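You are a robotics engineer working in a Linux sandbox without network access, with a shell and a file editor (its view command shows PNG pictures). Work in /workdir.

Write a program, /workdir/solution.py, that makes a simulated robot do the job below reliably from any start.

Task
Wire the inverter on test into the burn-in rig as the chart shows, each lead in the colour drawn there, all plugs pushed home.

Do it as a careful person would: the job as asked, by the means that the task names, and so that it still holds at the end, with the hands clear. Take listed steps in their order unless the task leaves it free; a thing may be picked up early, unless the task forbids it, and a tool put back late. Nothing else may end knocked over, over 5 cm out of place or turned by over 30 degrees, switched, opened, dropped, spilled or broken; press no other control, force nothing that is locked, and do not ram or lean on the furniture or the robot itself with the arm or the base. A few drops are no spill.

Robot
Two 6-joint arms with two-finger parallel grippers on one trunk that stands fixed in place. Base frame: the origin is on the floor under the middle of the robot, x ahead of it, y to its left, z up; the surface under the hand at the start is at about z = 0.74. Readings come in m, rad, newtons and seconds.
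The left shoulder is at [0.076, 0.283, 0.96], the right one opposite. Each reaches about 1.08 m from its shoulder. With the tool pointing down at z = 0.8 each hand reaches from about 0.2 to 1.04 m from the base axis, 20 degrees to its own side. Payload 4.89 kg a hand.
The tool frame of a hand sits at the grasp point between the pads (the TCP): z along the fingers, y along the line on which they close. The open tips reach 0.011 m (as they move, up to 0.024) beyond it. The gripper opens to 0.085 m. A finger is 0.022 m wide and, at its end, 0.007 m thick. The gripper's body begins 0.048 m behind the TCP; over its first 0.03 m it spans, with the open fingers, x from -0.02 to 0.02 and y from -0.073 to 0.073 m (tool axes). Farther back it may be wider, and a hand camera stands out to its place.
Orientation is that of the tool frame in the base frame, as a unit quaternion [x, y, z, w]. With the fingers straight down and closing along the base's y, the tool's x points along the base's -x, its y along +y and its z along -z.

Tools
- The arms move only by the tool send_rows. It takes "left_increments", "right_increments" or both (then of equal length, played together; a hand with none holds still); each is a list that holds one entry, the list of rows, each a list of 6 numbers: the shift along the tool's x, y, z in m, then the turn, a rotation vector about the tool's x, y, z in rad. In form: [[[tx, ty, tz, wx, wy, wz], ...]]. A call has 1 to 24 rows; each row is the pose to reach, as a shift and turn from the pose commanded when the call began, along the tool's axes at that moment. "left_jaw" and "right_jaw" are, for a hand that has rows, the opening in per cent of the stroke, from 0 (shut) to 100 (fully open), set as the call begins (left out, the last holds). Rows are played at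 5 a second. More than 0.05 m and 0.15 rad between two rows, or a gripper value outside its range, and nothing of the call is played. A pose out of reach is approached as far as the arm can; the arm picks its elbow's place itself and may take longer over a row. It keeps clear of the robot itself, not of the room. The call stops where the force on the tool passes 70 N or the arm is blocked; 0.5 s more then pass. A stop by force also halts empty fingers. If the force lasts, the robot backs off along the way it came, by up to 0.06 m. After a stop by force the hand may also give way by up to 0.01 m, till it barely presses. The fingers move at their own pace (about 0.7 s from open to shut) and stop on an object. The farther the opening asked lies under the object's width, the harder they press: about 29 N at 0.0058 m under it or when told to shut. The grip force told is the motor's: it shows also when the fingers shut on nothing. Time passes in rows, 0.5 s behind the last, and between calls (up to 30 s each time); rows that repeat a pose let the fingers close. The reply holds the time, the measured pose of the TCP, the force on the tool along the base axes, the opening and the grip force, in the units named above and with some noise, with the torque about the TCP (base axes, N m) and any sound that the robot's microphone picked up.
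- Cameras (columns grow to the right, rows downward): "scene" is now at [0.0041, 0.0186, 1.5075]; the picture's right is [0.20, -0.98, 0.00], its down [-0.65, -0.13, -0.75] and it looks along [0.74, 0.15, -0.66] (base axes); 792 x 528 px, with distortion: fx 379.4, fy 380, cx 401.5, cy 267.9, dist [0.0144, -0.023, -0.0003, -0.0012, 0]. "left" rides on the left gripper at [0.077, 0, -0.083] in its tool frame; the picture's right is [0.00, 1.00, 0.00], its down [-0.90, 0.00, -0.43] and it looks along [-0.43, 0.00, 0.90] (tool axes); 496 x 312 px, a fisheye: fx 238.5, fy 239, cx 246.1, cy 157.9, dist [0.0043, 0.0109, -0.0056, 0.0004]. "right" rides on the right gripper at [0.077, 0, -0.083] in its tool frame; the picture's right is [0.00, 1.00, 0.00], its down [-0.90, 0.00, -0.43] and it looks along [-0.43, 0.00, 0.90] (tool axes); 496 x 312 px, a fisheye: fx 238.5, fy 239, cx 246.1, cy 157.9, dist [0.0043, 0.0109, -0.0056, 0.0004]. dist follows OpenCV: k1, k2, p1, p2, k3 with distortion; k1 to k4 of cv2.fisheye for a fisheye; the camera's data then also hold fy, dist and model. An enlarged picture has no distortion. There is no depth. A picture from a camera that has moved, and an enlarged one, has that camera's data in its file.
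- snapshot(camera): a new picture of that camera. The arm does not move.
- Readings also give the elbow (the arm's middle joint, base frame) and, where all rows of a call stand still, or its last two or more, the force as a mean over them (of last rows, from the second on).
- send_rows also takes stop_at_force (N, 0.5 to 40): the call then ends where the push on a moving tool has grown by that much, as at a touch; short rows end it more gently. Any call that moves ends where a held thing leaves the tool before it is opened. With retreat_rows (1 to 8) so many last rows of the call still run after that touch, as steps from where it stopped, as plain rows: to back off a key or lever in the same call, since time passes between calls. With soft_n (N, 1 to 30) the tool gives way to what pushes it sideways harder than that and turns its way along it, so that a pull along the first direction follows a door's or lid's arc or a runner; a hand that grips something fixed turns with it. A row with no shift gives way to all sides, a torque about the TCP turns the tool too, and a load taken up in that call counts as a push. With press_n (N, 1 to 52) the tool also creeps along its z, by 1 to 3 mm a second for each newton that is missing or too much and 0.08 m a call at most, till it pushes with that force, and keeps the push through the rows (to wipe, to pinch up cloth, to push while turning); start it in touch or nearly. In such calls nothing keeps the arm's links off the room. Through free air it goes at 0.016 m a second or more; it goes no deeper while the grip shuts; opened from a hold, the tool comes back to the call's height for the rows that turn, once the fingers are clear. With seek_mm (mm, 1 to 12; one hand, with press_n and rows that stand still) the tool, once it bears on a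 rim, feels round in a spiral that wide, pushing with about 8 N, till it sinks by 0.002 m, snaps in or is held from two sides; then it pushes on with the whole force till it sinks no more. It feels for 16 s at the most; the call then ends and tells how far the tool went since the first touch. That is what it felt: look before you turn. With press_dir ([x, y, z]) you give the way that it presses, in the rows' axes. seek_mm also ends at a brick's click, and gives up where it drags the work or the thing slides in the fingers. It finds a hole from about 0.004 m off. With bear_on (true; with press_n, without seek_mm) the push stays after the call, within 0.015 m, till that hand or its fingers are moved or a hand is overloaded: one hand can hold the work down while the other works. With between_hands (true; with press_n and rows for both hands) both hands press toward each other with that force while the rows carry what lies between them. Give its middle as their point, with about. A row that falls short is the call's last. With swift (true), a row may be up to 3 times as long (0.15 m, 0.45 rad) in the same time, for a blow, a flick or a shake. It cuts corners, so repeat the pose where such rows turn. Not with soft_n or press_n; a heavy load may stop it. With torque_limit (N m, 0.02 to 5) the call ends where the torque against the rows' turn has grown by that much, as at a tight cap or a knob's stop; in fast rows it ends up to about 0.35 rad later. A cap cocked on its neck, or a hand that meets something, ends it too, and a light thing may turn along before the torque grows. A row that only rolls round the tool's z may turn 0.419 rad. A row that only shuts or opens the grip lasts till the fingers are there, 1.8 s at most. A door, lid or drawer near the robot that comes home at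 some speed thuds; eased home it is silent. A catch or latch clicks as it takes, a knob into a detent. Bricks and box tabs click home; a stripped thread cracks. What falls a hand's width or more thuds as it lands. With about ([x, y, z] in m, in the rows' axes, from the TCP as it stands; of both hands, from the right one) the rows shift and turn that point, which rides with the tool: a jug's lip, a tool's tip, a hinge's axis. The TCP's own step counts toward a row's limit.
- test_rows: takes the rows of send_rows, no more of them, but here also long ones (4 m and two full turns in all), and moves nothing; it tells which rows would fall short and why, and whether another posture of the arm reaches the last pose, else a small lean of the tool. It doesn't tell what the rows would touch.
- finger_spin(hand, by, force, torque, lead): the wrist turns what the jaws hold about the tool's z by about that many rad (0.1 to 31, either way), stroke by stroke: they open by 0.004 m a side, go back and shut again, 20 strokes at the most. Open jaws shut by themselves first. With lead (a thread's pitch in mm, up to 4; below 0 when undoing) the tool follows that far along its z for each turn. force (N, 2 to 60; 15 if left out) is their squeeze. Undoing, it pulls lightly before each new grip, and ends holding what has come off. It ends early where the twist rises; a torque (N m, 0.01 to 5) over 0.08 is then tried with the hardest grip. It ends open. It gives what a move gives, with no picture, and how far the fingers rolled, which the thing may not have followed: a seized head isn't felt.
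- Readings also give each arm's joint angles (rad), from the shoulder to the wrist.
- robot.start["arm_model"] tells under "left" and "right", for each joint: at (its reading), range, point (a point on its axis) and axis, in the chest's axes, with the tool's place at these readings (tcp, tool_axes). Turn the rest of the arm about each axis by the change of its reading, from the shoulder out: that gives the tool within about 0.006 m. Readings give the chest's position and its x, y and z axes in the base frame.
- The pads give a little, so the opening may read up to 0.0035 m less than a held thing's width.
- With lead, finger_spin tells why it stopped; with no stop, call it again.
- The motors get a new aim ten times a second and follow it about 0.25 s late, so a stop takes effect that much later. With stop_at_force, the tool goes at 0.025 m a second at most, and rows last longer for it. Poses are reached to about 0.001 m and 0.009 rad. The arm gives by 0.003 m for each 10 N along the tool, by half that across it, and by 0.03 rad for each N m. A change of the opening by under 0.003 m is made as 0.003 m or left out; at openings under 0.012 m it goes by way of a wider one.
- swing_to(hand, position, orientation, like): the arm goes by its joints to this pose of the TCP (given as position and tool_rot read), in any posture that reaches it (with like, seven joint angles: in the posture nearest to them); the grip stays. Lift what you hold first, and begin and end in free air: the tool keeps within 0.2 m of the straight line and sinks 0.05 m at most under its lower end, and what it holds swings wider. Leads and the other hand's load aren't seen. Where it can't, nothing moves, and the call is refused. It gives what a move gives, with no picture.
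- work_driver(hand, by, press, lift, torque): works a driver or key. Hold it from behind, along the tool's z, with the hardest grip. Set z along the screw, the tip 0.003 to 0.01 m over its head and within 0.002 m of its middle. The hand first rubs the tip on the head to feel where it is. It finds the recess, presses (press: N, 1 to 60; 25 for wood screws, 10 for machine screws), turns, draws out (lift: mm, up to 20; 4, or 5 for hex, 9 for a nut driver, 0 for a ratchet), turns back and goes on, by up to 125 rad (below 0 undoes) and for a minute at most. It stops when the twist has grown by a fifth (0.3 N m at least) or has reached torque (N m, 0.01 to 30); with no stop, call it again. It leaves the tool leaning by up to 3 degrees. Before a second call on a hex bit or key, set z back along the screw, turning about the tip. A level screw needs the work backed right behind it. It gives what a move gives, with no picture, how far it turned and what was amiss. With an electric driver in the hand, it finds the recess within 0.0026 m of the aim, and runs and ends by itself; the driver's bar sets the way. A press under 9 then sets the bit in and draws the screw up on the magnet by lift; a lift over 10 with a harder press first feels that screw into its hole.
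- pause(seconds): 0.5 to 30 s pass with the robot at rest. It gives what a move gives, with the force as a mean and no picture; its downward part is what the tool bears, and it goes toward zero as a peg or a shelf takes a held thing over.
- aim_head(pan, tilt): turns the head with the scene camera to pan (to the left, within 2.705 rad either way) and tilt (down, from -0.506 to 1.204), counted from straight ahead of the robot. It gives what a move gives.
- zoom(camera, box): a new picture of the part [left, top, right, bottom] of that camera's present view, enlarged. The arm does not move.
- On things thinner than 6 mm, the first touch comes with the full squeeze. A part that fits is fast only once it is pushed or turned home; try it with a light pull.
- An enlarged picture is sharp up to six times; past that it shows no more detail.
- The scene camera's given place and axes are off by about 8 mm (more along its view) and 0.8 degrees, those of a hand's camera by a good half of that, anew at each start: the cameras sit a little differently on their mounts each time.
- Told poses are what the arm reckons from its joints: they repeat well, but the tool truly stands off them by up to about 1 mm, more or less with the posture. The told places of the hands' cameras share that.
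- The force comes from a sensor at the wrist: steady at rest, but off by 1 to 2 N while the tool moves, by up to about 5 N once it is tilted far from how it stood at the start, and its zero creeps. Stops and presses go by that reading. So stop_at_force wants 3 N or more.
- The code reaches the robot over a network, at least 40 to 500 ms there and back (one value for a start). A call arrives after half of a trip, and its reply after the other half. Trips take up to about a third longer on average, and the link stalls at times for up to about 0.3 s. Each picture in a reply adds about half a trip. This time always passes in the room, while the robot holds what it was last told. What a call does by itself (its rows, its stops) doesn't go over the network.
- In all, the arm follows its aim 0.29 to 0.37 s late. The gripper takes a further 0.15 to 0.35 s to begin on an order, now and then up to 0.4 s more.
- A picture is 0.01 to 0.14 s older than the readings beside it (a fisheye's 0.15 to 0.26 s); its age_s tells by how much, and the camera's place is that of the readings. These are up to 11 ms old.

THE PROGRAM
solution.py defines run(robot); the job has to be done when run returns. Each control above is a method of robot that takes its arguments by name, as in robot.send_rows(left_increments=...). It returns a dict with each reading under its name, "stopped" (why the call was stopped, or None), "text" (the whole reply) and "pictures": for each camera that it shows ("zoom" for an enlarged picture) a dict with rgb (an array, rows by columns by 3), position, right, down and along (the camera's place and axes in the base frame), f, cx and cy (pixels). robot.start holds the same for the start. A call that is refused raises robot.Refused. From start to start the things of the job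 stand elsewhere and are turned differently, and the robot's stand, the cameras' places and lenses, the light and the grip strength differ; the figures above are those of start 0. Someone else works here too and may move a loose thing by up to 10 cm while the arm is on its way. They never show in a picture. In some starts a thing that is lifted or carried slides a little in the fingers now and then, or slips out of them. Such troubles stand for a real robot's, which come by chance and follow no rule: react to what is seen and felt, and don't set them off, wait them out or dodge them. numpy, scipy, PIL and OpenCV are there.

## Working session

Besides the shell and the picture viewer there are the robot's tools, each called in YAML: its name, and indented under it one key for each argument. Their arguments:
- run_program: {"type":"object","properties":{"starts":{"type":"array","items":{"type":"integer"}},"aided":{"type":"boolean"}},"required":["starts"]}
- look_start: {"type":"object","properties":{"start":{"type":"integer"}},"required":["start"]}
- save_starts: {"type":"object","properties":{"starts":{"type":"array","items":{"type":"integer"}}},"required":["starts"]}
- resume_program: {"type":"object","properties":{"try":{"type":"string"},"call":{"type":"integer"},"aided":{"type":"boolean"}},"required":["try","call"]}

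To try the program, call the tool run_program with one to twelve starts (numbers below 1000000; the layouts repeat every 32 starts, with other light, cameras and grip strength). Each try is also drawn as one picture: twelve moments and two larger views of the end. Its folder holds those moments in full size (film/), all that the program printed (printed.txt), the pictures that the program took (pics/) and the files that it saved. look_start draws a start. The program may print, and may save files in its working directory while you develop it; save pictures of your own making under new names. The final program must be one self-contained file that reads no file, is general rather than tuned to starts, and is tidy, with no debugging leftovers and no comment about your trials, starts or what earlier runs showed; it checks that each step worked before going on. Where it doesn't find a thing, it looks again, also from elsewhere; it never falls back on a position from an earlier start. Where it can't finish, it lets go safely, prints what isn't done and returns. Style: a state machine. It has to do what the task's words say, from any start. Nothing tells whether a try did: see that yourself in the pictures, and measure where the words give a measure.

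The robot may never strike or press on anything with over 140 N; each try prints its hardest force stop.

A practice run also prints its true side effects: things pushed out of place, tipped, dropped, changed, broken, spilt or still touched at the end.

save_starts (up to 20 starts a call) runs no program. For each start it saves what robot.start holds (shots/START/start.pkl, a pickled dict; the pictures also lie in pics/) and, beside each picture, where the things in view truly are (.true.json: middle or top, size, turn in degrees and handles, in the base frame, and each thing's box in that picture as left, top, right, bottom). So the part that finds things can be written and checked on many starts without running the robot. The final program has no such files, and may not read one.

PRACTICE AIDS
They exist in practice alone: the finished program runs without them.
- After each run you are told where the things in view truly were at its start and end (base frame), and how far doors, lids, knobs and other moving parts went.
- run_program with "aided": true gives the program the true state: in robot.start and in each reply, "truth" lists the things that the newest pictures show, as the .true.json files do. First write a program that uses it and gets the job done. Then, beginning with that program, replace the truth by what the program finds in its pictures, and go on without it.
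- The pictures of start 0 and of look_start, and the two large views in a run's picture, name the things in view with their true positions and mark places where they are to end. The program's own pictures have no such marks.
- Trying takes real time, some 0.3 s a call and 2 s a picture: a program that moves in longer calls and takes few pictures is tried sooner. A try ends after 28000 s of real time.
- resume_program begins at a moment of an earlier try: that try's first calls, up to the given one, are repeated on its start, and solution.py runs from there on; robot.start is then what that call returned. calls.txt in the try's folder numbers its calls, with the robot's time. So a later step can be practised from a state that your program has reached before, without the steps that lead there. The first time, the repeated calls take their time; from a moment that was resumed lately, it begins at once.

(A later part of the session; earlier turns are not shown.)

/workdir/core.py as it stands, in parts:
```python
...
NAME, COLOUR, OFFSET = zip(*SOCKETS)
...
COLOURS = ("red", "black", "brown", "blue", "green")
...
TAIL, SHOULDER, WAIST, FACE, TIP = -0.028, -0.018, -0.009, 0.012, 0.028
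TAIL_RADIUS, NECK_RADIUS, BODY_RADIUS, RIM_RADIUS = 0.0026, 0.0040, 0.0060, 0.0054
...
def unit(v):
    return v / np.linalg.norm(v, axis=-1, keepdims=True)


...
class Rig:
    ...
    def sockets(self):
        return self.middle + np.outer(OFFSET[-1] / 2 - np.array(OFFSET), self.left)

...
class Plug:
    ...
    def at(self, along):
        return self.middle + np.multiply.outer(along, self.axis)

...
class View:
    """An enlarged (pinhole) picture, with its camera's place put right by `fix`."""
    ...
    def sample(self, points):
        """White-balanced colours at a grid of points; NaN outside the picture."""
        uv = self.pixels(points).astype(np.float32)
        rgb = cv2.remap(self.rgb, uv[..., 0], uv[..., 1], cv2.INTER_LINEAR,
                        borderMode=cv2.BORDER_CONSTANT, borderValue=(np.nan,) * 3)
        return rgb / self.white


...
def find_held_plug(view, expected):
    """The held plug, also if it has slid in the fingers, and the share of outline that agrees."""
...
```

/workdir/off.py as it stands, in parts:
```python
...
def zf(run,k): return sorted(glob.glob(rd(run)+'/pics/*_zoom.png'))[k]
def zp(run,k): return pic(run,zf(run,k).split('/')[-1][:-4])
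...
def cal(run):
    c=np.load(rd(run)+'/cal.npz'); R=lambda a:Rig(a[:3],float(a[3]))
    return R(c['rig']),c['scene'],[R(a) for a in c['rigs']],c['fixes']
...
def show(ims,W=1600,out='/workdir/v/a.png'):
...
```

```bash
cd /workdir && cat src/b_vision.py; cat zs.py off.py
```

```text
# ---------------------------------------------------------------- pictures

def camera_pose(picture):
    u, _, vt = np.linalg.svd(np.column_stack([picture[k] for k in ("right", "down", "along")]))
    return Pose(np.array(picture["position"], float), u @ vt)


class View:
    """An enlarged (pinhole) picture, with its camera's place put right by `fix`."""

    def __init__(self, picture, fix):
        self.rgb = picture["rgb"].astype(np.float32)
        self.told = camera_pose(picture)
        self.f, self.centre = picture["f"], np.array([picture["cx"], picture["cy"]])
        dimmest = self.rgb.min(2)
        low, high = np.percentile(dimmest, [82, 97])
        self.white = np.median(self.rgb[(dimmest >= low) & (dimmest <= high)], axis=0) + 1
        self.put_right(fix)

    def put_right(self, fix):
        self.eye = self.told.outer(fix[:3])
        self.axes = self.told.axes @ turned(fix[3:])

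    def pixels(self, points):
        local = (points - self.eye) @ self.axes
        return self.centre + self.f * local[..., :2] / np.maximum(local[..., 2:], 1e-3)

    def pixel_size(self, point):
        return np.linalg.norm(point - self.eye) / self.f

    def sample(self, points):
        """White-balanced colours at a grid of points; NaN outside the picture."""
        uv = self.pixels(points).astype(np.float32)
        rgb = cv2.remap(self.rgb, uv[..., 0], uv[..., 1], cv2.INTER_LINEAR,
                        borderMode=cv2.BORDER_CONSTANT, borderValue=(np.nan,) * 3)
        return rgb / self.white


def colour_shares(rgb, ground=1.0):
    """For each colour of lead, how much (0 to 1) the white-balanced pixels look like it."""
    rgb = np.nan_to_num(rgb, nan=1.0)
    red, green, blue = np.moveaxis(rgb, -1, 0)
    high = rgb.max(-1)
    chroma = high - rgb.min(-1)
    vivid = ramp(chroma / (high + 1e-3), 0.22, 0.42) * ramp(chroma, 0.05, 0.11)
    brownish = ramp((green - blue) / (chroma + 1e-3), 0.10, 0.22)
    return {"red": vivid * (red >= high) * (1 - brownish),
            "brown": vivid * (red >= high) * brownish,
            "blue": vivid * (blue >= high),
            "green": vivid * (green >= high),
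            "black": (1 - vivid) * ramp(high / ground, 0.58, 0.38)}


def paleness(rgb):
    """High on the bench and the panels, low on every lead and socket."""
    return np.nan_to_num(1.5 * rgb.min(-1) - 0.5 * rgb.max(-1))


# ---------------------------------------------------------------- the rig

def spokes(rig, count):
    angles = np.linspace(0, 2 * np.pi, count, endpoint=False)
    return np.outer(np.cos(angles), rig.left) + np.outer(np.sin(angles), UP), angles


def refine_disc(view, rig, centre):
    """The exact middle of the round disc near this point of the panels, or None."""
    ways, angles = spokes(rig, 48)
    basis = np.column_stack([np.cos(angles), np.sin(angles), np.ones(48),
                             np.cos(2 * angles), np.sin(2 * angles)])
    radii = np.arange(0.006, 0.0145, 0.0001)
    tolerance = max(0.0004, 0.6 * view.pixel_size(centre))
    for _ in range(2):
        profile = paleness(view.sample(centre + ways[:, None] * radii[:, None]))
        slope = ndimage.gaussian_filter1d(profile, 4, axis=1, order=1, mode="nearest")
        edge = radii[slope.argmax(1)]
        good = slope.max(1) > 0.5 * np.median(slope.max(1))
        for factor in (3, 1.5, 1):
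            if good.sum() < 20:
                return None
            fit = np.linalg.lstsq(basis[good], edge[good], rcond=None)[0]
            good = np.abs(basis @ fit - edge) < factor * tolerance
        centre = centre + fit[0] * rig.left + fit[1] * UP
    return centre if good.sum() >= 40 else None


def find_discs(view, rig, half_height):
    """Coloured discs on a pale ground in the plane of the panels: [(colour, point)]."""
    step = 0.0007
    points = (rig.middle + np.arange(-half_height, half_height, step)[:, None, None] * UP
              + np.arange(-0.55, 0.55, step)[:, None] * rig.left)
    shade = np.log(np.nan_to_num(view.sample(points)).min(2) + 0.04)
    size = int(1.4 * DISC_RADIUS / step)
    rows, columns = np.mgrid[-size:size + 1, -size:size + 1] * step / DISC_RADIUS
    radius, angle = np.hypot(rows, columns), np.arctan2(rows, columns)
    contrast = np.inf
    for way in np.arange(8) * np.pi / 4:
        sector = np.cos(angle - way) > 0.85
        inner = sector & (radius > 0.45) & (radius < 0.8)
        outer = sector & (radius > 1.13) & (radius < 1.35)
        kernel = outer / outer.sum() - inner / inner.sum()
        contrast = np.minimum(contrast, cv2.filter2D(shade, -1, kernel))
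    peaks = (contrast == ndimage.maximum_filter(contrast, 2 * size)) & (contrast > 0.3)
    discs = []
    for point in points[peaks]:
        centre = refine_disc(view, rig, point)
        if centre is not None:
            rings = centre + DISC_RADIUS * np.multiply.outer([0.65, 1.25], spokes(rig, 16)[0])
            inside, outside = np.median(np.nan_to_num(view.sample(rings)), axis=1)
            shares = colour_shares(inside / (outside + 1e-3))
            discs.append((max(shares, key=shares.get), centre))
    return discs


def match_discs(discs, rig, slack):
    """Which disc is which socket, by their colours and spacing: {socket: point}."""
    sockets, best = rig.sockets, {}
    named = [(i, point) for colour, point in discs for i in range(12) if COLOUR[i] == colour
             and np.linalg.norm(point - sockets[i]) < slack]
    for (i, first), (j, second) in itertools.permutations(named, 2):
        if i >= j:
            continue
        run = (second - first) / (OFFSET[j] - OFFSET[i])
        if np.linalg.norm(run + rig.left) < 0.25:
            match = {k: point for k, point in named
                     if np.linalg.norm(first + run * (OFFSET[k] - OFFSET[i]) - point) < 0.005}
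            best = max(best, match, key=len)
    return best


def sight(view, rig, half_height, slack):
    """The view, with the sockets that it shows: (view, {socket: pixel})."""
    match = match_discs(find_discs(view, rig, half_height), rig, slack)
    return view, {socket: view.pixels(point) for socket, point in match.items()}


def find_fingertips(view, tool):
    """Where the shut fingers end in the picture, at the dark seam between their pads."""
    along, across = np.arange(-0.012, 0.006, 0.00005), np.arange(-0.009, 0.009, 0.00005)
    points = tool.outer(FINGERTIP_MARK + along[:, None, None] * [0, 0, 1] + across[:, None] * [0, 1, 0])
    rgb = np.nan_to_num(view.sample(points))
    seam = ndimage.gaussian_filter1d(rgb[along < -0.006].mean((0, 2)), 14, order=2)
    column = np.where(np.abs(across) < 0.004, seam, -np.inf).argmax()
    flanks = rgb[:, np.abs(np.abs(across - across[column]) - 0.003) < 0.0015]
    edges = np.linalg.norm(ndimage.gaussian_filter(flanks, (4, 4, 0), order=(1, 0, 0)), axis=2)
    row = np.where(along > -0.005, np.sqrt(edges).mean(1), 0).argmax()
    return view.pixels(points[row, column])


def adjust(sightings, rig, rig_doubt, marks=()):
    """Fits the rig's place and the camera's mounting error to [(view, {socket: pixel})].

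    `marks` are further points whose place is known: [(view, point, pixel)].
    Returns the rig, the error, and the typical misfit in pixels.
    """
    doubt = np.concatenate([rig_doubt, MOUNT_DOUBT])

    def unpack(x):
        change = x * doubt
        return Rig(rig.middle + change[:3], rig.yaw + change[3]), change[4:]

    def misfit(x):
        trial, fix = unpack(x)
        sockets = [(view, trial.sockets[list(seen)], list(seen.values())) for view, seen in sightings]
        errors = []
        for view, points, pixels in [*sockets, *marks]:
            view.put_right(fix)
            errors.append(np.ravel(view.pixels(points) - pixels))
        return np.concatenate(errors)

    x = least_squares(lambda x: np.concatenate([misfit(x) / 0.4, x]), np.zeros(10)).x
    return *unpack(x), np.sqrt(np.mean(misfit(x) ** 2))


def find_hole(view, rig, guess):
    """The middle of the pale ring round a socket's hole near `guess`, or None.

    Of the points on the line of sight it gives the nearest to `guess`.
    """
    step, half = 0.0001, 85
    span = np.arange(-half, half + 1) * step
    points = guess + span[:, None, None] * UP + span[:, None] * rig.left
    shade = np.log(np.nan_to_num(view.sample(points)).min(2) + 0.04)
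    rows, columns = np.mgrid[-42:43, -42:43] * step
    off_ring, angle = np.hypot(rows, columns) - RING_RADIUS, np.arctan2(rows, columns)
    ridges = []
    for way in np.arange(8) * np.pi / 4:
        sector = np.cos(angle - way) > 0.92
        bands = [sector & (np.abs(off_ring - at) < 0.0002) for at in (0, -0.0008, 0.0008)]
        ring, inside, outside = (cv2.filter2D(shade, -1, band / band.sum()) for band in bands)
        ridges.append(ring - np.maximum(inside, outside))
    score = np.sort(ridges, axis=0)[:6].mean(0)[42:-42, 42:-42]
    best = np.unravel_index(score.argmax(), score.shape)
    if score[best] < 0.12:
        return None
    ray = unit(points[42:-42, 42:-42][best] - view.eye)
    return view.eye + ray * (ray @ (guess - view.eye))


# ---------------------------------------------------------------- plugs

def outline(plug, eye, held=False):
    """Points on the outline of a plug's coloured part as seen from `eye`.

    Returns the points, their outward normals and their places along the plug.  The flanks
    of a held plug's body are left out, since the fingers touch them.
    """
    to_eye = eye - plug.middle
    near = unit(to_eye - (to_eye @ plug.axis) * plug.axis)
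    side = np.cross(plug.axis, near)
    facing = -np.sign(to_eye @ plug.axis + 1e-9)
    flare = (NECK_RADIUS - TAIL_RADIUS) / (SHOULDER - TAIL)
    taper = (RIM_RADIUS - BODY_RADIUS) / (FACE - TAIL)
    flanks = [(s, TAIL_RADIUS + flare * (s - TAIL), flare) for s in np.linspace(-0.027, -0.023, 6)]
    if not held:
        flanks += [(s, BODY_RADIUS + taper * (s - TAIL), taper) for s in np.linspace(-0.016, 0.011, 12)]
    rims = ([(FACE, RIM_RADIUS, a, 1) for a in np.linspace(0.45, 1.15, 7)]
            + [(SHOULDER, RIM_RADIUS, a, -1) for a in (0.85, 1.0)]
            + [(TAIL, TAIL_RADIUS, a, -1) for a in (1.0, 1.15)])
    rows = []
    for out in (side, -side):
        for along, radius, slope in flanks:
            lean = -slope * facing * abs(to_eye @ plug.axis) / (to_eye @ near)
            lean = np.clip(radius / (to_eye @ near) - lean, -0.9, 0.9)
            spoke = out * np.sqrt(1 - lean ** 2) + near * lean
            rows.append((plug.at(along) + radius * spoke, plug.axis + slope * spoke, out, along))
        for along, radius, angle, end in rims:
            bulge = near * facing * end
            spoke = out * np.sin(angle) + bulge * np.cos(angle)
            tangent = out * np.cos(angle) - bulge * np.sin(angle)
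            rows.append((plug.at(along) + radius * spoke, tangent, out + end * plug.axis, along))
    points, tangents, outward, along = (np.array(column) for column in zip(*rows))
    normals = unit(np.cross(points - eye, tangents))
    return points, normals * np.sign(np.sum(normals * outward, 1))[:, None], along


def edge_merit(colour, inside, outside):
    """How much (0 to 1) pairs of pixels look like a plug of this colour against paler ground."""
    ground = np.nan_to_num(outside.min(-1)) + 1e-3
    own = colour_shares(inside, 1.5 * ground)[colour]
    return (ramp(own, 0.2, 0.6) * ramp(paleness(outside) - paleness(inside), 0.05, 0.10)
            * np.isfinite(inside[..., 0]))


def plug_edges(view, plug, reach, held):
    """Where the picture shows the plug's outline: points, normals and outward offsets."""
    points, normals, _ = outline(plug, view.eye, held)
    pixel = view.pixel_size(plug.middle)
    step = max(pixel / 2, 0.00005)
    band = round(max(2.5 * pixel, 0.0005 if held else 0.001) / step)
    count = int(reach / step) + band + 1
    offsets = np.arange(-count, count + 1) * step
    rgb = view.sample(points[:, None] + offsets[:, None] * normals[:, None])
    pale = paleness(rgb)
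    slope = ndimage.gaussian_filter1d(pale, max(pixel / step, 1.5), axis=1, order=1, mode="nearest")
    merit = slope * edge_merit(plug.colour, np.roll(rgb, band, 1), np.roll(rgb, -band, 1))
    merit[:, :band + 1] = merit[:, -band - 1:] = 0
    index, rows = merit.argmax(1), np.arange(len(points))
    before, peak, after = (slope[rows, index + k] for k in (-1, 0, 1))
    found = (merit[rows, index] > 0) & (peak >= before) & (peak >= after)
    nudge = 0.5 * (before - after) / np.minimum(before - 2 * peak + after, -1e-9)
    return points[found], normals[found], (offsets[index] + nudge * step)[found]


def fit_plug(views, plug, doubt, reach=0.003, held=False):
    """Fits a plug to its outline in the views.  Returns it and the share of outline that agrees.

    `doubt` tells how far it may lie from where it is given: along, sideways, upward,
    in yaw and in pitch.  Blur and gloss swell or shrink the outline, so the widths of the
    body and of the strain relief are fitted too.
    """
    side = unit(np.cross(UP, plug.axis))
    frame = np.array([plug.axis, side, np.cross(plug.axis, side)])
    noise = 0.00005 + 0.3 * np.mean([view.pixel_size(plug.middle) for view in views])
    doubt, change, fitted = np.append(doubt, [0.0002, 0.0004]), np.zeros(7), plug
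    for scale in (1, 1, 0.6, 0.4, 0.25, 0.15, 0.1):
        window = max(reach * scale, 5 * noise)
        edges = [plug_edges(view, fitted, window, held) for view in views]
        points, normals, offsets = (np.concatenate(part) for part in zip(*edges))
        arms = np.cross(points - fitted.middle, normals)
        relief = (points - fitted.middle) @ fitted.axis < SHOULDER - 0.002
        slopes = np.column_stack([normals @ frame.T, arms @ frame[2], -arms @ frame[1], ~relief, relief])
        offsets, step = offsets - slopes[:, 5:] @ change[5:], np.zeros(7)
        for _ in range(4):
            weight = 1 / (1 + ((offsets - slopes @ step) / (0.4 * window)) ** 2) ** 2 / (2 * noise) ** 2
            step = np.linalg.solve(slopes.T * weight @ slopes + np.diag(doubt ** -2),
                                   slopes.T * weight @ offsets - change / doubt ** 2)
        change += step
        fitted = Plug(plug.colour, plug.middle + change[:3] @ frame,
                      unit(plug.axis + np.tan(change[3:5]) @ frame[1:]))
    agreeing = np.abs(offsets - slopes @ step) < 2.5 * noise
    return fitted, agreeing.sum() / (len(views) * len(outline(plug, views[0].eye, held)[0]))


def search_held_plug(view, plug):
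    """The least slide between the fingers that lays the plug's outline on the picture's."""
    side = unit(np.cross(UP, plug.axis))
    up = np.cross(plug.axis, side)
    across = unit(np.cross(side, plug.middle - view.eye))
    slides = np.linspace(-0.012, 0.012, 81)
    best, best_score = plug, -np.inf
    for pitch, aside in itertools.product(np.linspace(-0.6, 0.6, 49), (0, -0.0004, 0.0004)):
        axis = unit(plug.axis + np.tan(pitch) * up)
        trial = Plug(plug.colour, plug.at(WAIST) - WAIST * axis + aside * side, axis)
        points, normals, _ = outline(trial, view.eye, held=True)
        points = points + np.outer(slides, across)[:, None]
        inside, outside = (view.sample(points + gap * normals) for gap in (-0.0004, 0.0004))
        score = edge_merit(plug.colour, inside, outside).sum(1) - 200 * np.abs(slides) - 4 * abs(pitch)
        if score.max() > best_score:
            best_score = score.max()
            best = Plug(plug.colour, trial.middle + slides[score.argmax()] * across, axis)
    return best


def find_held_plug(view, expected):
    """The held plug, also if it has slid in the fingers, and the share of outline that agrees."""
    plug, agreement = fit_plug([view], expected, [0.0007, 0.0005, 0.0005, 0.015, 0.025], 0.0015, held=True)
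    slid, better = fit_plug([view], search_held_plug(view, expected),
                            [0.0007, 0.0005, 0.0005, 0.015, 0.05], 0.001, held=True)
    print("held", (1e3 * (plug.at(TIP) - expected.at(TIP))).round(1), plug.axis[1:].round(3), round(agreement, 2), "| slid", (1e3 * (slid.at(TIP) - expected.at(TIP))).round(1), slid.axis[1:].round(3), round(better, 2))  # dev
    return (slid, better) if better > agreement + 0.08 else (plug, agreement)


class Plan:
    """A map of the leads in a box of the bench, from views that were taken from one place."""

    def __init__(self, views, rig, low, high, step):
        self.rig, self.low, self.step, self.eye = rig, np.array(low[:2]), step, views[0].eye
        self.level = rig.bench + BODY_RADIUS
        x, y = np.meshgrid(*(np.arange(a, b, step) for a, b in zip(low[:2], high[:2])), indexing="ij")
        self.points = np.stack([x, y, np.full_like(x, self.level)], -1)
        rgb = views[0].sample(self.points)
        for view in views[1:]:
            rgb = np.where(np.isnan(rgb), view.sample(self.points), rgb)
        size = int(0.04 / step) | 1
        smooth = cv2.blur(np.nan_to_num(rgb, nan=1.0).min(2), (3, 3))
        ground = cv2.morphologyEx(smooth, cv2.MORPH_CLOSE, np.ones((size, size), np.uint8))
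        self.shares = colour_shares(rgb, ground + 1e-3)
        depth = rig.depth(self.points)
        for colour in ("black", "green"):
            self.shares[colour] *= (ground > 0.35) & (depth > -BENCH_DEPTH)
        self.bench = (depth < -0.005) & (depth > -BENCH_DEPTH)
        self.taken = np.maximum(np.minimum(sum(self.shares.values()), 1), np.isnan(rgb[..., 0]))

    def flattened(self, points):
        """Where points show on the map."""
        return self.eye + (points - self.eye) * (self.level - self.eye[2]) / (points - self.eye)[..., 2:]

    def read(self, layer, points, outside=0.0):
        index = np.rint((points[..., :2] - self.low) / self.step).astype(int)
        within = np.all((index >= 0) & (index < layer.shape), -1)
        index = np.where(within[..., None], index, 0)
        return np.where(within, layer[index[..., 0], index[..., 1]], outside)

    def add_pins(self, plugs):
        """Marks the bare pins as taken, since their metal looks like the bench."""
        for plug in plugs:
            self.taken[self.near(plug.at(np.linspace(FACE, TIP, 9)), 0.0025)] = 1

    def near(self, points, distance):
        """The cells of the map within this distance of the points."""
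        gaps = cKDTree(points[:, :2]).query(self.points[..., :2], distance_upper_bound=distance)[0]
        return np.isfinite(gaps)

    def others(self, colour):
        return np.minimum(sum(self.shares[other] for other in COLOURS if other != colour), 1)

    def plugs(self, colour):
        """The loose plugs of one colour, the clearest first."""
        own = self.shares[colour] * self.bench
        other = self.others(colour) * self.bench
        width = int(0.008 / self.step) | 1
        thick = cv2.blur(own, (width, width)) > 0.6
        labels, count = ndimage.label(thick)
        stride = max(round(0.0015 / self.step), 1)
        found = []
        for label in range(1, count + 1):
            blob = labels == label
            if blob.sum() * self.step ** 2 > 3e-5:
                blob = ndimage.binary_dilation(blob, iterations=2 * stride)
                spots = self.points[::stride, ::stride][blob[::stride, ::stride]][:3000]
                found += self._match(colour, spots, own + 0.6 * other, own)
        kept = []
        for _, plug in sorted(found, key=lambda item: -item[0]):
            gaps = [np.linalg.norm(plug.at(np.linspace(-0.014, 0.008, 5))[:, None]
                                   - rival.at(np.linspace(SHOULDER, FACE, 9)), axis=2).min()
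                    for rival in kept]
            if min(gaps, default=1) > 0.007:
                kept.append(plug)
        return kept

    def _match(self, colour, spots, covered, own):
        """Tries a plug's shape at these spots in every direction: [(score, plug)]."""
        centre, found = spots.mean(0), []
        for yaw in np.arange(72) * np.pi / 36:
            plug = Plug(colour, centre, heading(yaw))
            points, normals, along = outline(plug, self.eye)
            body = (along > SHOULDER) & (along < FACE)

            def mean(layer, probes):
                return self.read(layer, spots[:, None] + self.flattened(probes) - centre).mean(1)

            core = np.vstack([(points - 0.0018 * normals)[body | (along == FACE)],
                              plug.at(np.linspace(-0.014, 0.009, 8))])
            filled, truly = mean(np.minimum(covered, 1), core), mean(own, core)
            score = (filled - 0.4 * mean(own, (points + 0.003 * normals)[body])
                     + 0.25 * (mean(covered, plug.at(np.linspace(-0.034, -0.021, 6))) - 1)
                     - 0.25 * mean(own, np.vstack([(points + 0.003 * normals)[along == FACE],
                                                   plug.at(np.linspace(0.021, 0.030, 10))]))
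                     - 0.25 * mean(own, (points + 0.0028 * normals)[along < SHOULDER]))
            score = np.where((truly > 0.55) & (score > 0.6), score, 0)
            for _ in range(3):
                best = score.argmax()
                if score[best] > 0:
                    found.append((score[best], Plug(colour, spots[best], plug.axis)))
                score[np.linalg.norm(spots - spots[best], axis=1) < 0.01] = 0
        return found

    def follow(self, plug, length):
        """Follows the cable from a plug's tail, by a beam search that favours gentle bends.

        Returns, for each 5 mm of the way, the surviving (paths, headings, scores).
        """
        own = self.shares[plug.colour]
        width = int(0.003 / self.step) | 1
        merit = cv2.blur(np.maximum(own, 0.5 * self.others(plug.colour)), (width, width)) - 0.7
        start, behind = self.flattened(plug.at(np.array([TAIL, TAIL - 0.01])))
        yaws = np.full(5, np.arctan2(*(behind - start)[1::-1]))
        paths = (start + np.outer(np.linspace(-0.003, 0.003, 5), heading(yaws[0] + np.pi / 2)))[:, None]
        scores, stages = np.zeros(5), []
        bends = np.array([0, -0.1, 0.1, -0.22, 0.22, -0.4, 0.4, -0.65, 0.65])
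        for _ in range(round(length / 0.005)):
            yaw = (yaws[:, None] + bends).ravel()
            parent = np.repeat(np.arange(len(yaws)), len(bends))
            end = paths[parent, -1] + 0.005 * heading(yaw)
            score = (scores[parent] + self.read(merit, end, -0.2) - 1.5 * np.tile(bends, len(yaws)) ** 2
                     + self.read(merit, end - 0.0025 * heading(yaw), -0.2))
            order = np.argsort(-score)
            cells = np.rint(np.column_stack([end[order, :2] / 0.0015, yaw[order] / 0.15])).astype(int)
            keep = order[np.sort(np.unique(cells, axis=0, return_index=True)[1])[:400]]
            paths = np.concatenate([paths[parent[keep]], end[keep, None]], 1)
            yaws, scores = yaw[keep], score[keep]
            stages.append((paths, yaws, scores))
        return stages

    def links(self, plug, ends):
        """How well the cable from `plug` leads to each of the plugs `ends`."""
        best = np.full(len(ends), -100.0)
        for paths, yaws, scores in self.follow(plug, CABLE_LENGTH + 0.07):
            stretch = (0.005 * (paths.shape[1] - 1) - CABLE_LENGTH) / 0.03
            for i, end in enumerate(ends):
                tail, middle = self.flattened(end.at(np.array([TAIL, 0.0])))
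                miss = np.linalg.norm(paths[:, -1] - tail, axis=1) / 0.006
                skew = wrapped(yaws - np.arctan2(*(middle - tail)[1::-1])) / 0.5
                best[i] = max(best[i], np.max(scores - miss ** 2 - skew ** 2 - stretch ** 2))
        return best

import sys
from off import *
run=tuple(map(int,sys.argv[1].split(':'))); sc=float(sys.argv[2]); ims=[]
for k in sys.argv[3:]:
    im=np.array(Image.open(zf(run,int(k))).convert('RGB')); im=cv2.resize(im,None,fx=sc,fy=sc,interpolation=cv2.INTER_AREA)
    cv2.putText(im,k,(3,14),0,0.5,(255,255,0),1); ims.append(im)
show(ims)
from core import *
import core, glob, json, pickle, time, re
from PIL import Image
np.set_printoptions(precision=4,suppress=True,linewidth=200)
def rd(run): return glob.glob(f'/workdir/runs/{run:03d}_*' if isinstance(run,int) else '/workdir/runs/%03d_start%d'%run)[0]
def zf(run,k): return sorted(glob.glob(rd(run)+'/pics/*_zoom.png'))[k]
def zp(run,k): return pic(run,zf(run,k).split('/')[-1][:-4])
def pic(run,name):
    f=f'{rd(run)}/pics/{name}' if isinstance(name,str) else f'{rd(run)}/pics/{name:03d}_zoom'
    p=json.load(open(f+'.json')); p['rgb']=np.array(Image.open(f+'.png').convert('RGB')); return p
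def cal(run):
    c=np.load(rd(run)+'/cal.npz'); R=lambda a:Rig(a[:3],float(a[3]))
    return R(c['rig']),c['scene'],[R(a) for a in c['rigs']],c['fixes']
def draw(view,plug=None,reach=0.0008,scale=1,marks=(),held=False,im=None):
    if im is None: im=cv2.resize(view.rgb.astype(np.uint8),None,fx=scale,fy=scale,interpolation=cv2.INTER_CUBIC)
    def px(P): return np.rint((view.pixels(P)+0.5)*scale-0.5).astype(int)
    if plug is not None:
        P,N,_=outline(plug,view.eye,held)
        for q in px(P): cv2.circle(im,tuple(q),1,(255,255,0),-1)
        P,N,o=plug_edges(view,plug,reach,held)
        for q in px(P+N*o[:,None]): cv2.circle(im,tuple(q),3,(0,255,255),1)
        cv2.drawMarker(im,tuple(px(plug.at(TIP))),(255,0,255),0,10,1)
    for m in marks:
        if m is not None: cv2.drawMarker(im,tuple(px(m)),(0,255,0),0,6,1)
    return im
def show(ims,W=1600,out='/workdir/v/a.png'):
    x=y=h=0;pos=[]
    for i in ims:
        if x+i.shape[1]>W and x>0:x=0;y+=h;h=0
        pos.append((x,y));x+=i.shape[1];h=max(h,i.shape[0])
    o=np.zeros((y+h,max(p[0]+i.shape[1] for p,i in zip(pos,ims)),3),np.uint8)
    for (x,y),i in zip(pos,ims): o[y:y+i.shape[0],x:x+i.shape[1]]=i
    Image.fromarray(o).save(out)
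```

```bash
cd /workdir && ls runs | tail -15; d=$(ls -d runs/021*start31); ls $d; awk '/call 2[0-9][0-9] /{f=1} f' $d/log.txt | head -150; python zs.py 21:31 0.6 54 55 56 57 58 59
```

```text
018_start15
019_start15
020_start15
021_start20
021_start21
021_start22
021_start23
021_start24
021_start25
021_start26
021_start27
021_start28
021_start29
021_start30
021_start31
cal.npz
calls.txt
film
film.png
log.txt
pics
printed.txt
solution.py
[let_go call 205 zoom 51 t 445.8 real 658]
[survey call 207 zoom 51 t 449.3 real 661]
filled {6: 0.7, 7: 0.5, 8: 0.6, 9: 0.5, 11: 0.4}
   loose black [(([0.748, 0.241]), -15, 0.97), (([0.754, 0.175]), -11, 0.95), (([0.703, 0.18 ]), -8, 0.34)]
[choose call 211 zoom 54 t 453.7 real 671]
links [  41. -100. -100. -100. -100.   42.] [  41. -100. -100. -100. -100.   42.]
== 10 right [ 0.7941 -0.0976  0.7465] 40 [(2.7, 0), (2.4, 2), (1.4, 3), (1.3, 5), (3.0, 1), (3.1, 4), (-3.0, 10)]
[inspect call 211 zoom 54 t 453.7 real 672]
inspect [ 0.7936 -0.0991  0.7465] Grip(point=([ 0.7856, -0.1074,  0.7465]), yaw=0.6794, tilt=0.25, opening=0.022) 0.57
[grasp call 214 zoom 55 t 464.3 real 681]
hover [-0.0003  0.0001  0.0007] -0.006 0.83 raised [-0.0004  0.      0.0009] -0.019 0.85
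touch [-0.0006 -0.0004  0.0001] True
[carry call 219 zoom 56 t 474.6 real 697]
[aim call 221 zoom 56 t 487.4 real 735]
held [1.  0.4 0.1] [-0.001 -0.016] 0.82 | slid [ 0.8  0.5 -0. ] [ 0.001 -0.027] 0.79
[enter call 223 zoom 57 t 488.5 real 742]
enter 0.0086 [-5.2 -0.6  0.7] False
[push call 227 zoom 57 t 496.1 real 767]
   drive [ 1.2  0.2 -0.2] [-9.1 -0.1  1.5] 0.012 False
   drive [ 2.3 -0.1 -0.1] [-14.7  -1.4   1.7] 0.012 False
   drive [ 2.5  0.  -0.3] [-21.8  -1.5   2.2] 0.012 False
   drive [ 3.7  0.2 -0.3] [-28.7   0.2   2.2] 0.012 False
[press_home call 234 zoom 57 t 507.0 real 806]
relief 0.0076
   drive [1.8 0.1 0.7] [-9.8 -0.4  1.8] 0.0076 False
   drive [2.  0.1 0.2] [-18.6   0.8   3.5] 0.0076 False
   drive [ 2.5  0.9 -0.5] [-25.6   0.2   3.8] 0.0076 False
   drive [ 3.   0.8 -0.1] [-31.8  -0.3   2. ] 0.0076 False
   drive [ 3.2  0.8 -0.1] [-42.1  -0.8   1.7] 0.0076 False
   drive [3.5 0.8 0. ] [-47.3  -1.1   1. ] 0.0076 False
[let_go call 244 zoom 57 t 523.6 real 863]
[survey call 246 zoom 57 t 528.2 real 878]
   seated 10 -0.025 0.0038
filled {6: 0.8, 7: 0.7, 8: 0.6, 10: 3.8, 11: 0.5}
   loose black [(([0.748, 0.241]), -15, 0.97), (([0.754, 0.175]), -11, 0.95), (([0.702, 0.18 ]), -8, 0.31)]
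[search call 250 zoom 60 t 531.8 real 887]
Missing:  ['brown']
   loose brown [(([ 0.866, -0.044]), 4, 0.38)]
[choose call 254 zoom 61 t 545.3 real 898]
[reach_back call 254 zoom 61 t 545.3 real 898]
load N: the plug is not quite home
[press_home call 255 zoom 61 t 549.0 real 902]
relief 0.0076
   drive [-0.2 -0.3 -0.8] [-13.3  -0.5   0.3] 0.0076 False
   drive [ 0.1 -0.4 -0.8] [-18.1   0.6  -0.9] 0.0076 False
   drive [ 0.6  0.3 -0.6] [-26.5  -0.4  -1.2] 0.0076 False
   drive [ 1.   0.4 -0.4] [-33.3   0.4  -1.4] 0.0076 False
   drive [ 1.1  0.8 -0.3] [-42.    0.   -1.4] 0.0076 False
   drive [ 1.   0.9 -0.3] [-49.6   0.3  -1.2] 0.0076 False
[let_go call 265 zoom 61 t 565.8 real 937]
[survey call 267 zoom 61 t 570.1 real 949]
   seated 10 -0.0245 0.0037
filled {6: 0.9, 7: 0.7, 8: 0.7, 10: 3.7, 11: 0.4}
   loose black [(([0.748, 0.241]), -15, 0.97), (([0.754, 0.175]), -11, 0.93), (([0.702, 0.18 ]), -8, 0.33)]
[search call 271 zoom 64 t 573.7 real 957]
Missing:  ['brown']
   loose brown [(([ 0.865, -0.044]), 4, 0.4)]
[choose call 275 zoom 65 t 587.0 real 969]
[reach_back call 275 zoom 65 t 587.0 real 969]
load N: the plug is not quite home
[press_home call 276 zoom 65 t 590.6 real 972]
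relief 0.0076
   drive [-0.1  0.4 -0.7] [-9.4  0.8  0. ] 0.0076 False
   drive [ 0.2  0.6 -0.8] [-17.2  -0.3  -0.5] 0.0076 False
   drive [ 0.4  0.4 -0.7] [-23.7  -0.5  -2.3] 0.0076 False
   drive [ 0.8  0.7 -0.4] [-32.   -0.4  -0.7] 0.0076 False
   drive [ 1.2  0.6 -0.1] [-42.1   0.   -1.1] 0.0076 False
   drive [ 1.3  0.9 -0.3] [-47.4   0.2  -1.8] 0.0076 False
[let_go call 286 zoom 65 t 607.2 real 1005]
[survey call 288 zoom 65 t 611.7 real 1016]
   seated 9 -0.0125 0.0007
   seated 10 -0.0245 0.0037
filled {6: 0.7, 7: 0.8, 8: 0.7, 9: 0.7, 10: 3.7, 11: 0.4}
   loose black [(([0.748, 0.241]), -15, 0.97), (([0.754, 0.175]), -11, 0.97), (([0.725, 0.175]), -19, 0.31)]
[choose call 292 zoom 68 t 615.4 real 1025]
[reach_back call 292 zoom 68 t 615.4 real 1025]
load L: the plug is not quite home
[press_home call 293 zoom 68 t 622.8 real 1030]
[let_go call 294 zoom 68 t 625.5 real 1038]
[survey call 296 zoom 68 t 628.6 real 1047]
   seated 10 -0.0245 0.0038
filled {6: 0.8, 7: 0.8, 8: 0.7, 9: 1.5, 10: 3.8, 11: 0.4}
   loose black [(([0.748, 0.241]), -15, 0.97), (([0.754, 0.175]), -11, 0.97), (([0.702, 0.18 ]), -8, 0.33)]
[choose call 300 zoom 71 t 632.5 real 1056]
[reach_back call 300 zoom 71 t 632.5 real 1056]
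load L: the plug is not quite home
[press_home call 301 zoom 71 t 640.3 real 1062]
relief 0.0076
   drive [ 0.2 -0.1 -0.9] [-9.3 -1.2  0.1] 0.0076 False
   drive [ 0.3  0.2 -1. ] [-14.6  -1.1  -1.5] 0.0076 False
   drive [ 0.1 -0.1 -0.5] [-23.2  -1.1  -0.5] 0.0076 False
   drive [ 0.1 -0.  -0.4] [-33.4  -1.5  -1.1] 0.0076 False
   drive [ 0.3  0.  -0.3] [-40.8  -1.7  -1.1] 0.0076 False
   drive [ 0.8 -0.1 -0.5] [-48.6  -1.1  -1.7] 0.0076 False
[let_go call 311 zoom 71 t 657.0 real 1093]
[survey call 313 zoom 71 t 660.9 real 1104]
   seated 10 -0.025 0.0042
filled {6: 1.0, 7: 0.7, 8: 0.7, 9: 0.3, 10: 4.2, 11: 0.4}
   loose black [(([0.748, 0.241]), -15, 0.97), (([0.754, 0.175]), -11, 0.95), (([0.702, 0.18 ]), -8, 0.33)]
[choose call 317 zoom 74 t 664.8 real 1113]
[reach_back call 317 zoom 74 t 664.8 real 1113]
load N: the plug is not quite home
[press_home call 318 zoom 74 t 672.4 real 1117]
relief 0.0076
   drive [-0.1 -0.1 -1.6] [-8.1  1.3 -3.8] 0.0076 False
   drive [ 0.1 -0.2 -1.6] [-16.9   0.4  -5. ] 0.0076 False
   drive [ 0.7 -0.2 -1.3] [-24.9   0.2  -4.6] 0.0076 False
   drive [ 1.2 -0.1 -1.3] [-31.9   0.1  -5.4] 0.0076 False
   drive [ 1.7  0.8 -1.5] [-41.    0.8  -3.9] 0.0076 False
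   drive [ 1.8  0.9 -1.8] [-49.5   1.   -0.9] 0.0076 False
[let_go call 328 zoom 74 t 689.0 real 1147]
[survey call 330 zoom 74 t 693.3 real 1156]
   seated 10 -0.0245 0.0034
filled {6: 0.9, 7: 0.6, 8: 0.7, 9: 0.6, 10: 3.4, 11: 0.4}
   loose black [(([0.748, 0.241]), -15, 0.98), (([0.754, 0.175]), -11, 0.97), (([0.725, 0.175]), -19, 0.33)]
[choose call 334 zoom 77 t 697.0 real 1165]
[reach_back call 334 zoom 77 t 697.0 real 1165]
load N: the plug is not quite home
[press_home call 335 zoom 77 t 704.5 real 1170]
relief 0.0076
   drive [-0.5  0.1 -1.8] [-8.  -0.9 -1.9] 0.0076 False
   drive [-0.4  0.3 -1.5] [-16.6  -0.8  -3.5] 0.0076 False
   drive [-0.1  0.1 -1.1] [-24.4   0.3  -4.9] 0.0076 False
   drive [ 0.5  0.5 -1. ] [-32.8  -0.1  -5.3] 0.0076 False
   drive [ 1.1  0.8 -1.2] [-39.7   0.4  -5.4] 0.0076 False
   drive [ 1.   0.7 -1.3] [-50.3   0.   -2.9] 0.0076 False
[let_go call 345 zoom 77 t 720.9 real 1197]
[survey call 347 zoom 77 t 725.8 real 1206]
   seated 10 -0.025 0.0043
filled {6: 0.9, 7: 0.7, 8: 0.7, 9: 0.6, 10: 4.3, 11: 0.4}
   loose black [(([0.748, 0.241]), -15, 0.97), (([0.754, 0.175]), -11, 0.97), (([0.702, 0.18 ]), -8, 0.31)]
[choose call 351 zoom 80 t 729.4 real 1215]
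[reach_back call 351 zoom 80 t 729.4 real 1215]
load N: the plug is not quite home
[press_home call 352 zoom 80 t 737.1 real 1220]
relief 0.0076
   drive [-0.   0.1 -1.6] [-8.5  0.7 -3.4] 0.0076 False
   drive [ 0.4  0.1 -1.4] [-17.2  -1.1  -4.1] 0.0076 False
   drive [ 0.8  0.2 -1.3] [-23.1  -0.7  -4.9] 0.0076 False
   drive [ 1.2  0.3 -1.1] [-30.8   0.5  -5. ] 0.0076 False
   drive [ 1.8  0.6 -1.1] [-38.9   0.5  -3.2] 0.0076 False
   drive [ 1.9  0.6 -0.9] [-48.8   0.4  -2.1] 0.0076 False
[let_go call 362 zoom 80 t 753.5 real 1248]
[survey call 364 zoom 80 t 757.6 real 1257]
   seated 10 -0.0245 0.0033
filled {6: 0.9, 7: 0.7, 8: 0.7, 9: 0.5, 10: 3.3, 11: 0.3}
   loose black [(([0.748, 0.241]), -15, 0.97), (([0.754, 0.175]), -11, 0.97), (([0.723, 0.175]), -18, 0.28)]
[choose call 368 zoom 83 t 761.3 real 1266]
[reach_back call 368 zoom 83 t 761.3 real 1266]
load N: the plug is not quite home
```

View /workdir/v/a.png

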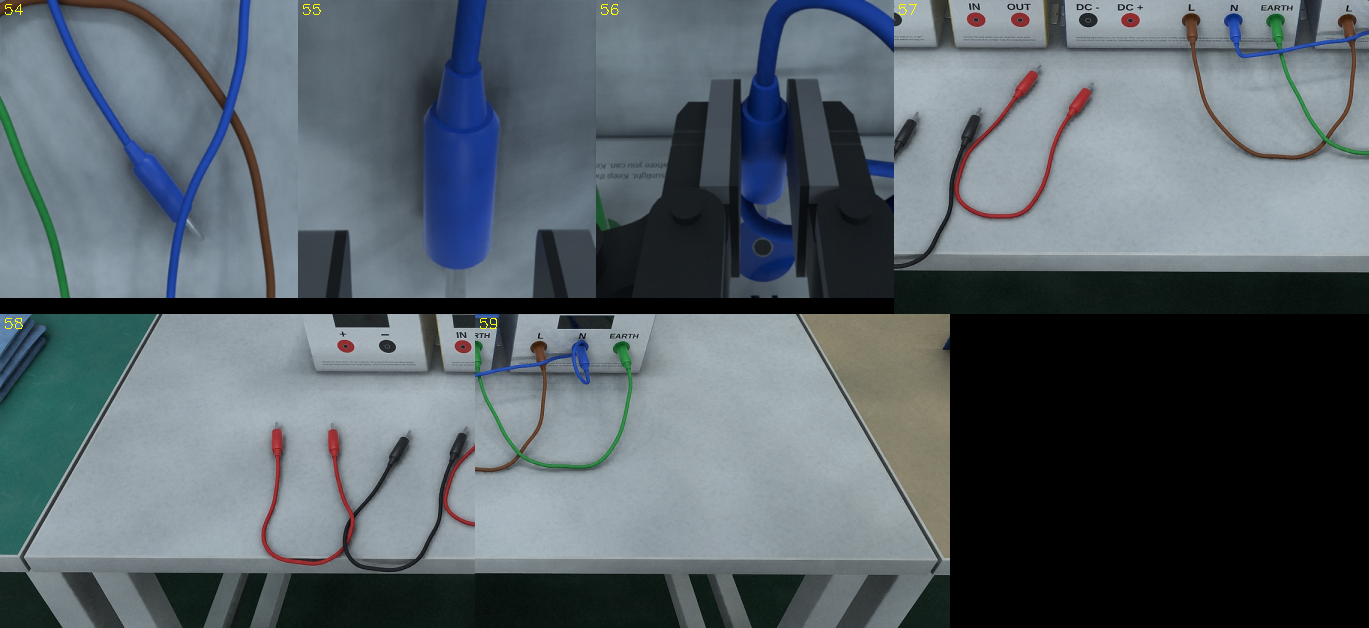

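```bash
cd /workdir && python zs.py 21:31 1.5 54 56; cp v/a.png v/b.png; python - <<'E'
from off import *
im=np.array(Image.open(zf((21,31),59)).convert('RGB')); print(im.shape)
a=cv2.resize(im[0:160,60:300],None,fx=4,fy=4,interpolation=cv2.INTER_CUBIC)
b=np.array(Image.open(zf((21,31),60)).convert('RGB'))
show([a,b])
E
```

```text
(524, 792, 3)
```

View /workdir/v/b.png

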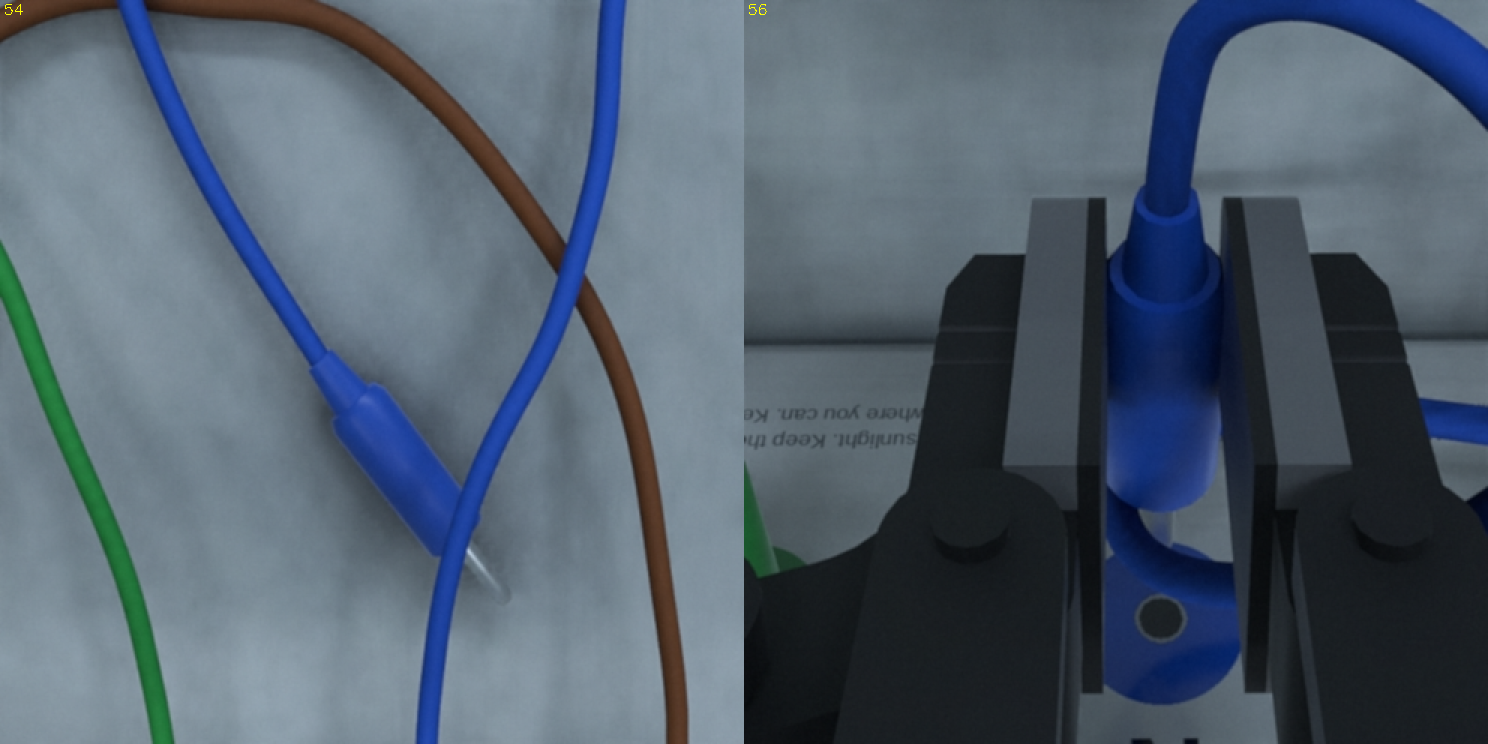

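View /workdir/v/a.png

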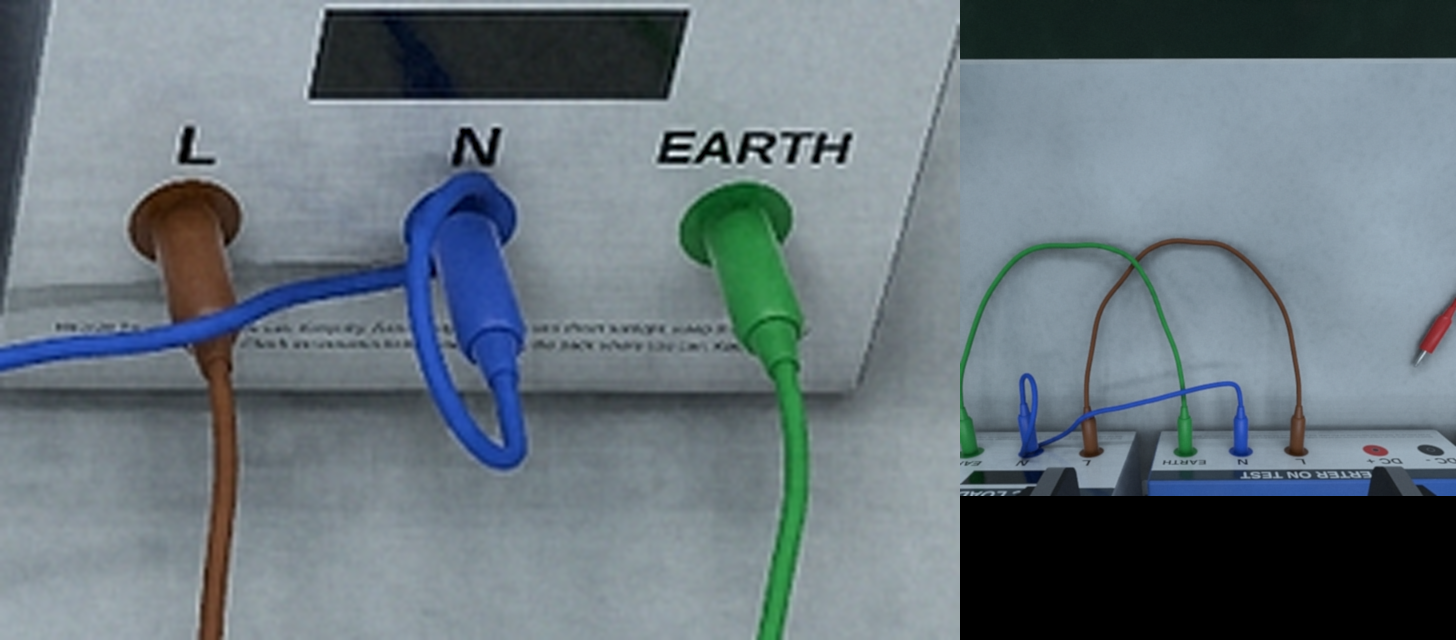

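```bash
cd /workdir && cat ev_pin.py; nproc; cat > ev_aim.py <<'E'
from off import *
from multiprocessing import Pool
core.print=lambda *a:None
def one(d):
    run=(int(d.split('/')[-1][:3]),int(d.split('start')[-1])); out=[]
    try: rig,sf,rigs,fixes=cal(run)
    except Exception: return []
    sock=None
    for l in open(d+'/log.txt'):
        m=re.match(r'== (\d+) (\w+)',l)
        if m: sock=int(m[1]); a=int(m[2]=='right')
        m=re.match(r'\[aim call \d+ zoom (\d+)',l)
        if m:
            k=int(m[1]); v=View(zp(run,k),fixes[a]); r=rigs[a]
            e=Plug(COLOUR[sock],r.sockets[sock]-(0.02+TIP)*r.inward,r.inward)
            p,ag=find_held_plug(v,e)
            out.append((run,k,sock,a,p,ag))
    return out
if __name__=='__main__':
    ds=sorted(d for d in glob.glob('/workdir/runs/*') if d.split('/')[-1][:3] in ('016','017','021'))
    res=sum(Pool().map(one,ds),[])
    pickle.dump(res,open('aims.pkl','wb')); print(len(res))
E
time python ev_aim.py
```

```text
from off import *
rows=pickle.load(open('inspects.pkl','rb')); res=[]
for run,z,sock,a,mid,yaw,cost,nxt in rows:
    rig,sf,rigs,fixes=cal(run)
    v=View(zp(run,z),fixes[a]); plug=Plug(COLOUR[sock],mid,heading(yaw)); spot=plug.at(WAIST)
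    plan=Plan([v],rigs[a],spot-0.055,spot+0.055,0.0005)
    P=plan.flattened(plug.at(np.arange(0.003,0.027,0.001)))
    o={c:int((plan.read(plan.shares[c],P)>0.6).sum()) for c in COLOURS if c!=plug.colour}
    o['own']=int((plan.read(plan.shares[plug.colour],P[12:])>0.6).sum())
    res.append((sum(o.values()),run,z,plug.colour,cost,nxt,{k:n for k,n in o.items() if n}))
res.sort(key=lambda r:-r[0])
ims=[]
for r in res:
    if r[0]>0: print(r)
    if r[0]>2 and r[5]=='grasp' and len(ims)<20:
        for k in (r[2],r[2]+2):
            im=zp(r[1],k)['rgb']; im=cv2.resize(im,None,fx=.6,fy=.6,interpolation=cv2.INTER_AREA); cv2.putText(im,f'{r[1]} {k}',(3,14),0,0.5,(255,255,0),1); ims.append(im)
show(ims,1800)
2
342
real	1m2.898s
user	1m43.827s
sys	0m0.529s
```

```bash
cd /workdir && cat > ev_aim2.py <<'E'
from off import *
res=pickle.load(open('aims.pkl','rb')); rows=[]
for run,k,sock,a,p,ag in res:
    rig,sf,rigs,fixes=cal(run); v=View(zp(run,k),fixes[a])
    to=v.eye-p.at(FACE); near=unit(to-(to@p.axis)*p.axis); side=np.cross(p.axis,near)
    hidden=RIM_RADIUS*abs(to@p.axis)/(to@near)
    along=np.arange(FACE-0.002,TIP+0.008,0.00025)
    rgb=v.sample(p.at(along)[:,None]+np.linspace(-0.004,0.004,33)[:,None]*side)
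    rows.append((run,k,sock,ag,hidden,rgb))
pickle.dump(rows,open('aims2.pkl','wb'))
print(np.percentile([r[4] for r in rows],[0,50,100]))
ims=[]
for c in COLOURS:
    for r in rows:
        if COLOUR[r[2]]==c:
            im=np.clip(np.nan_to_num(r[5])*200,0,255).astype(np.uint8); im=np.pad(im,((1,1),(1,1),(0,0)))
            ims.append(im)
show(ims,1750)
E
python ev_aim2.py
```

```text
[0.0038 0.0082 0.0136]
```

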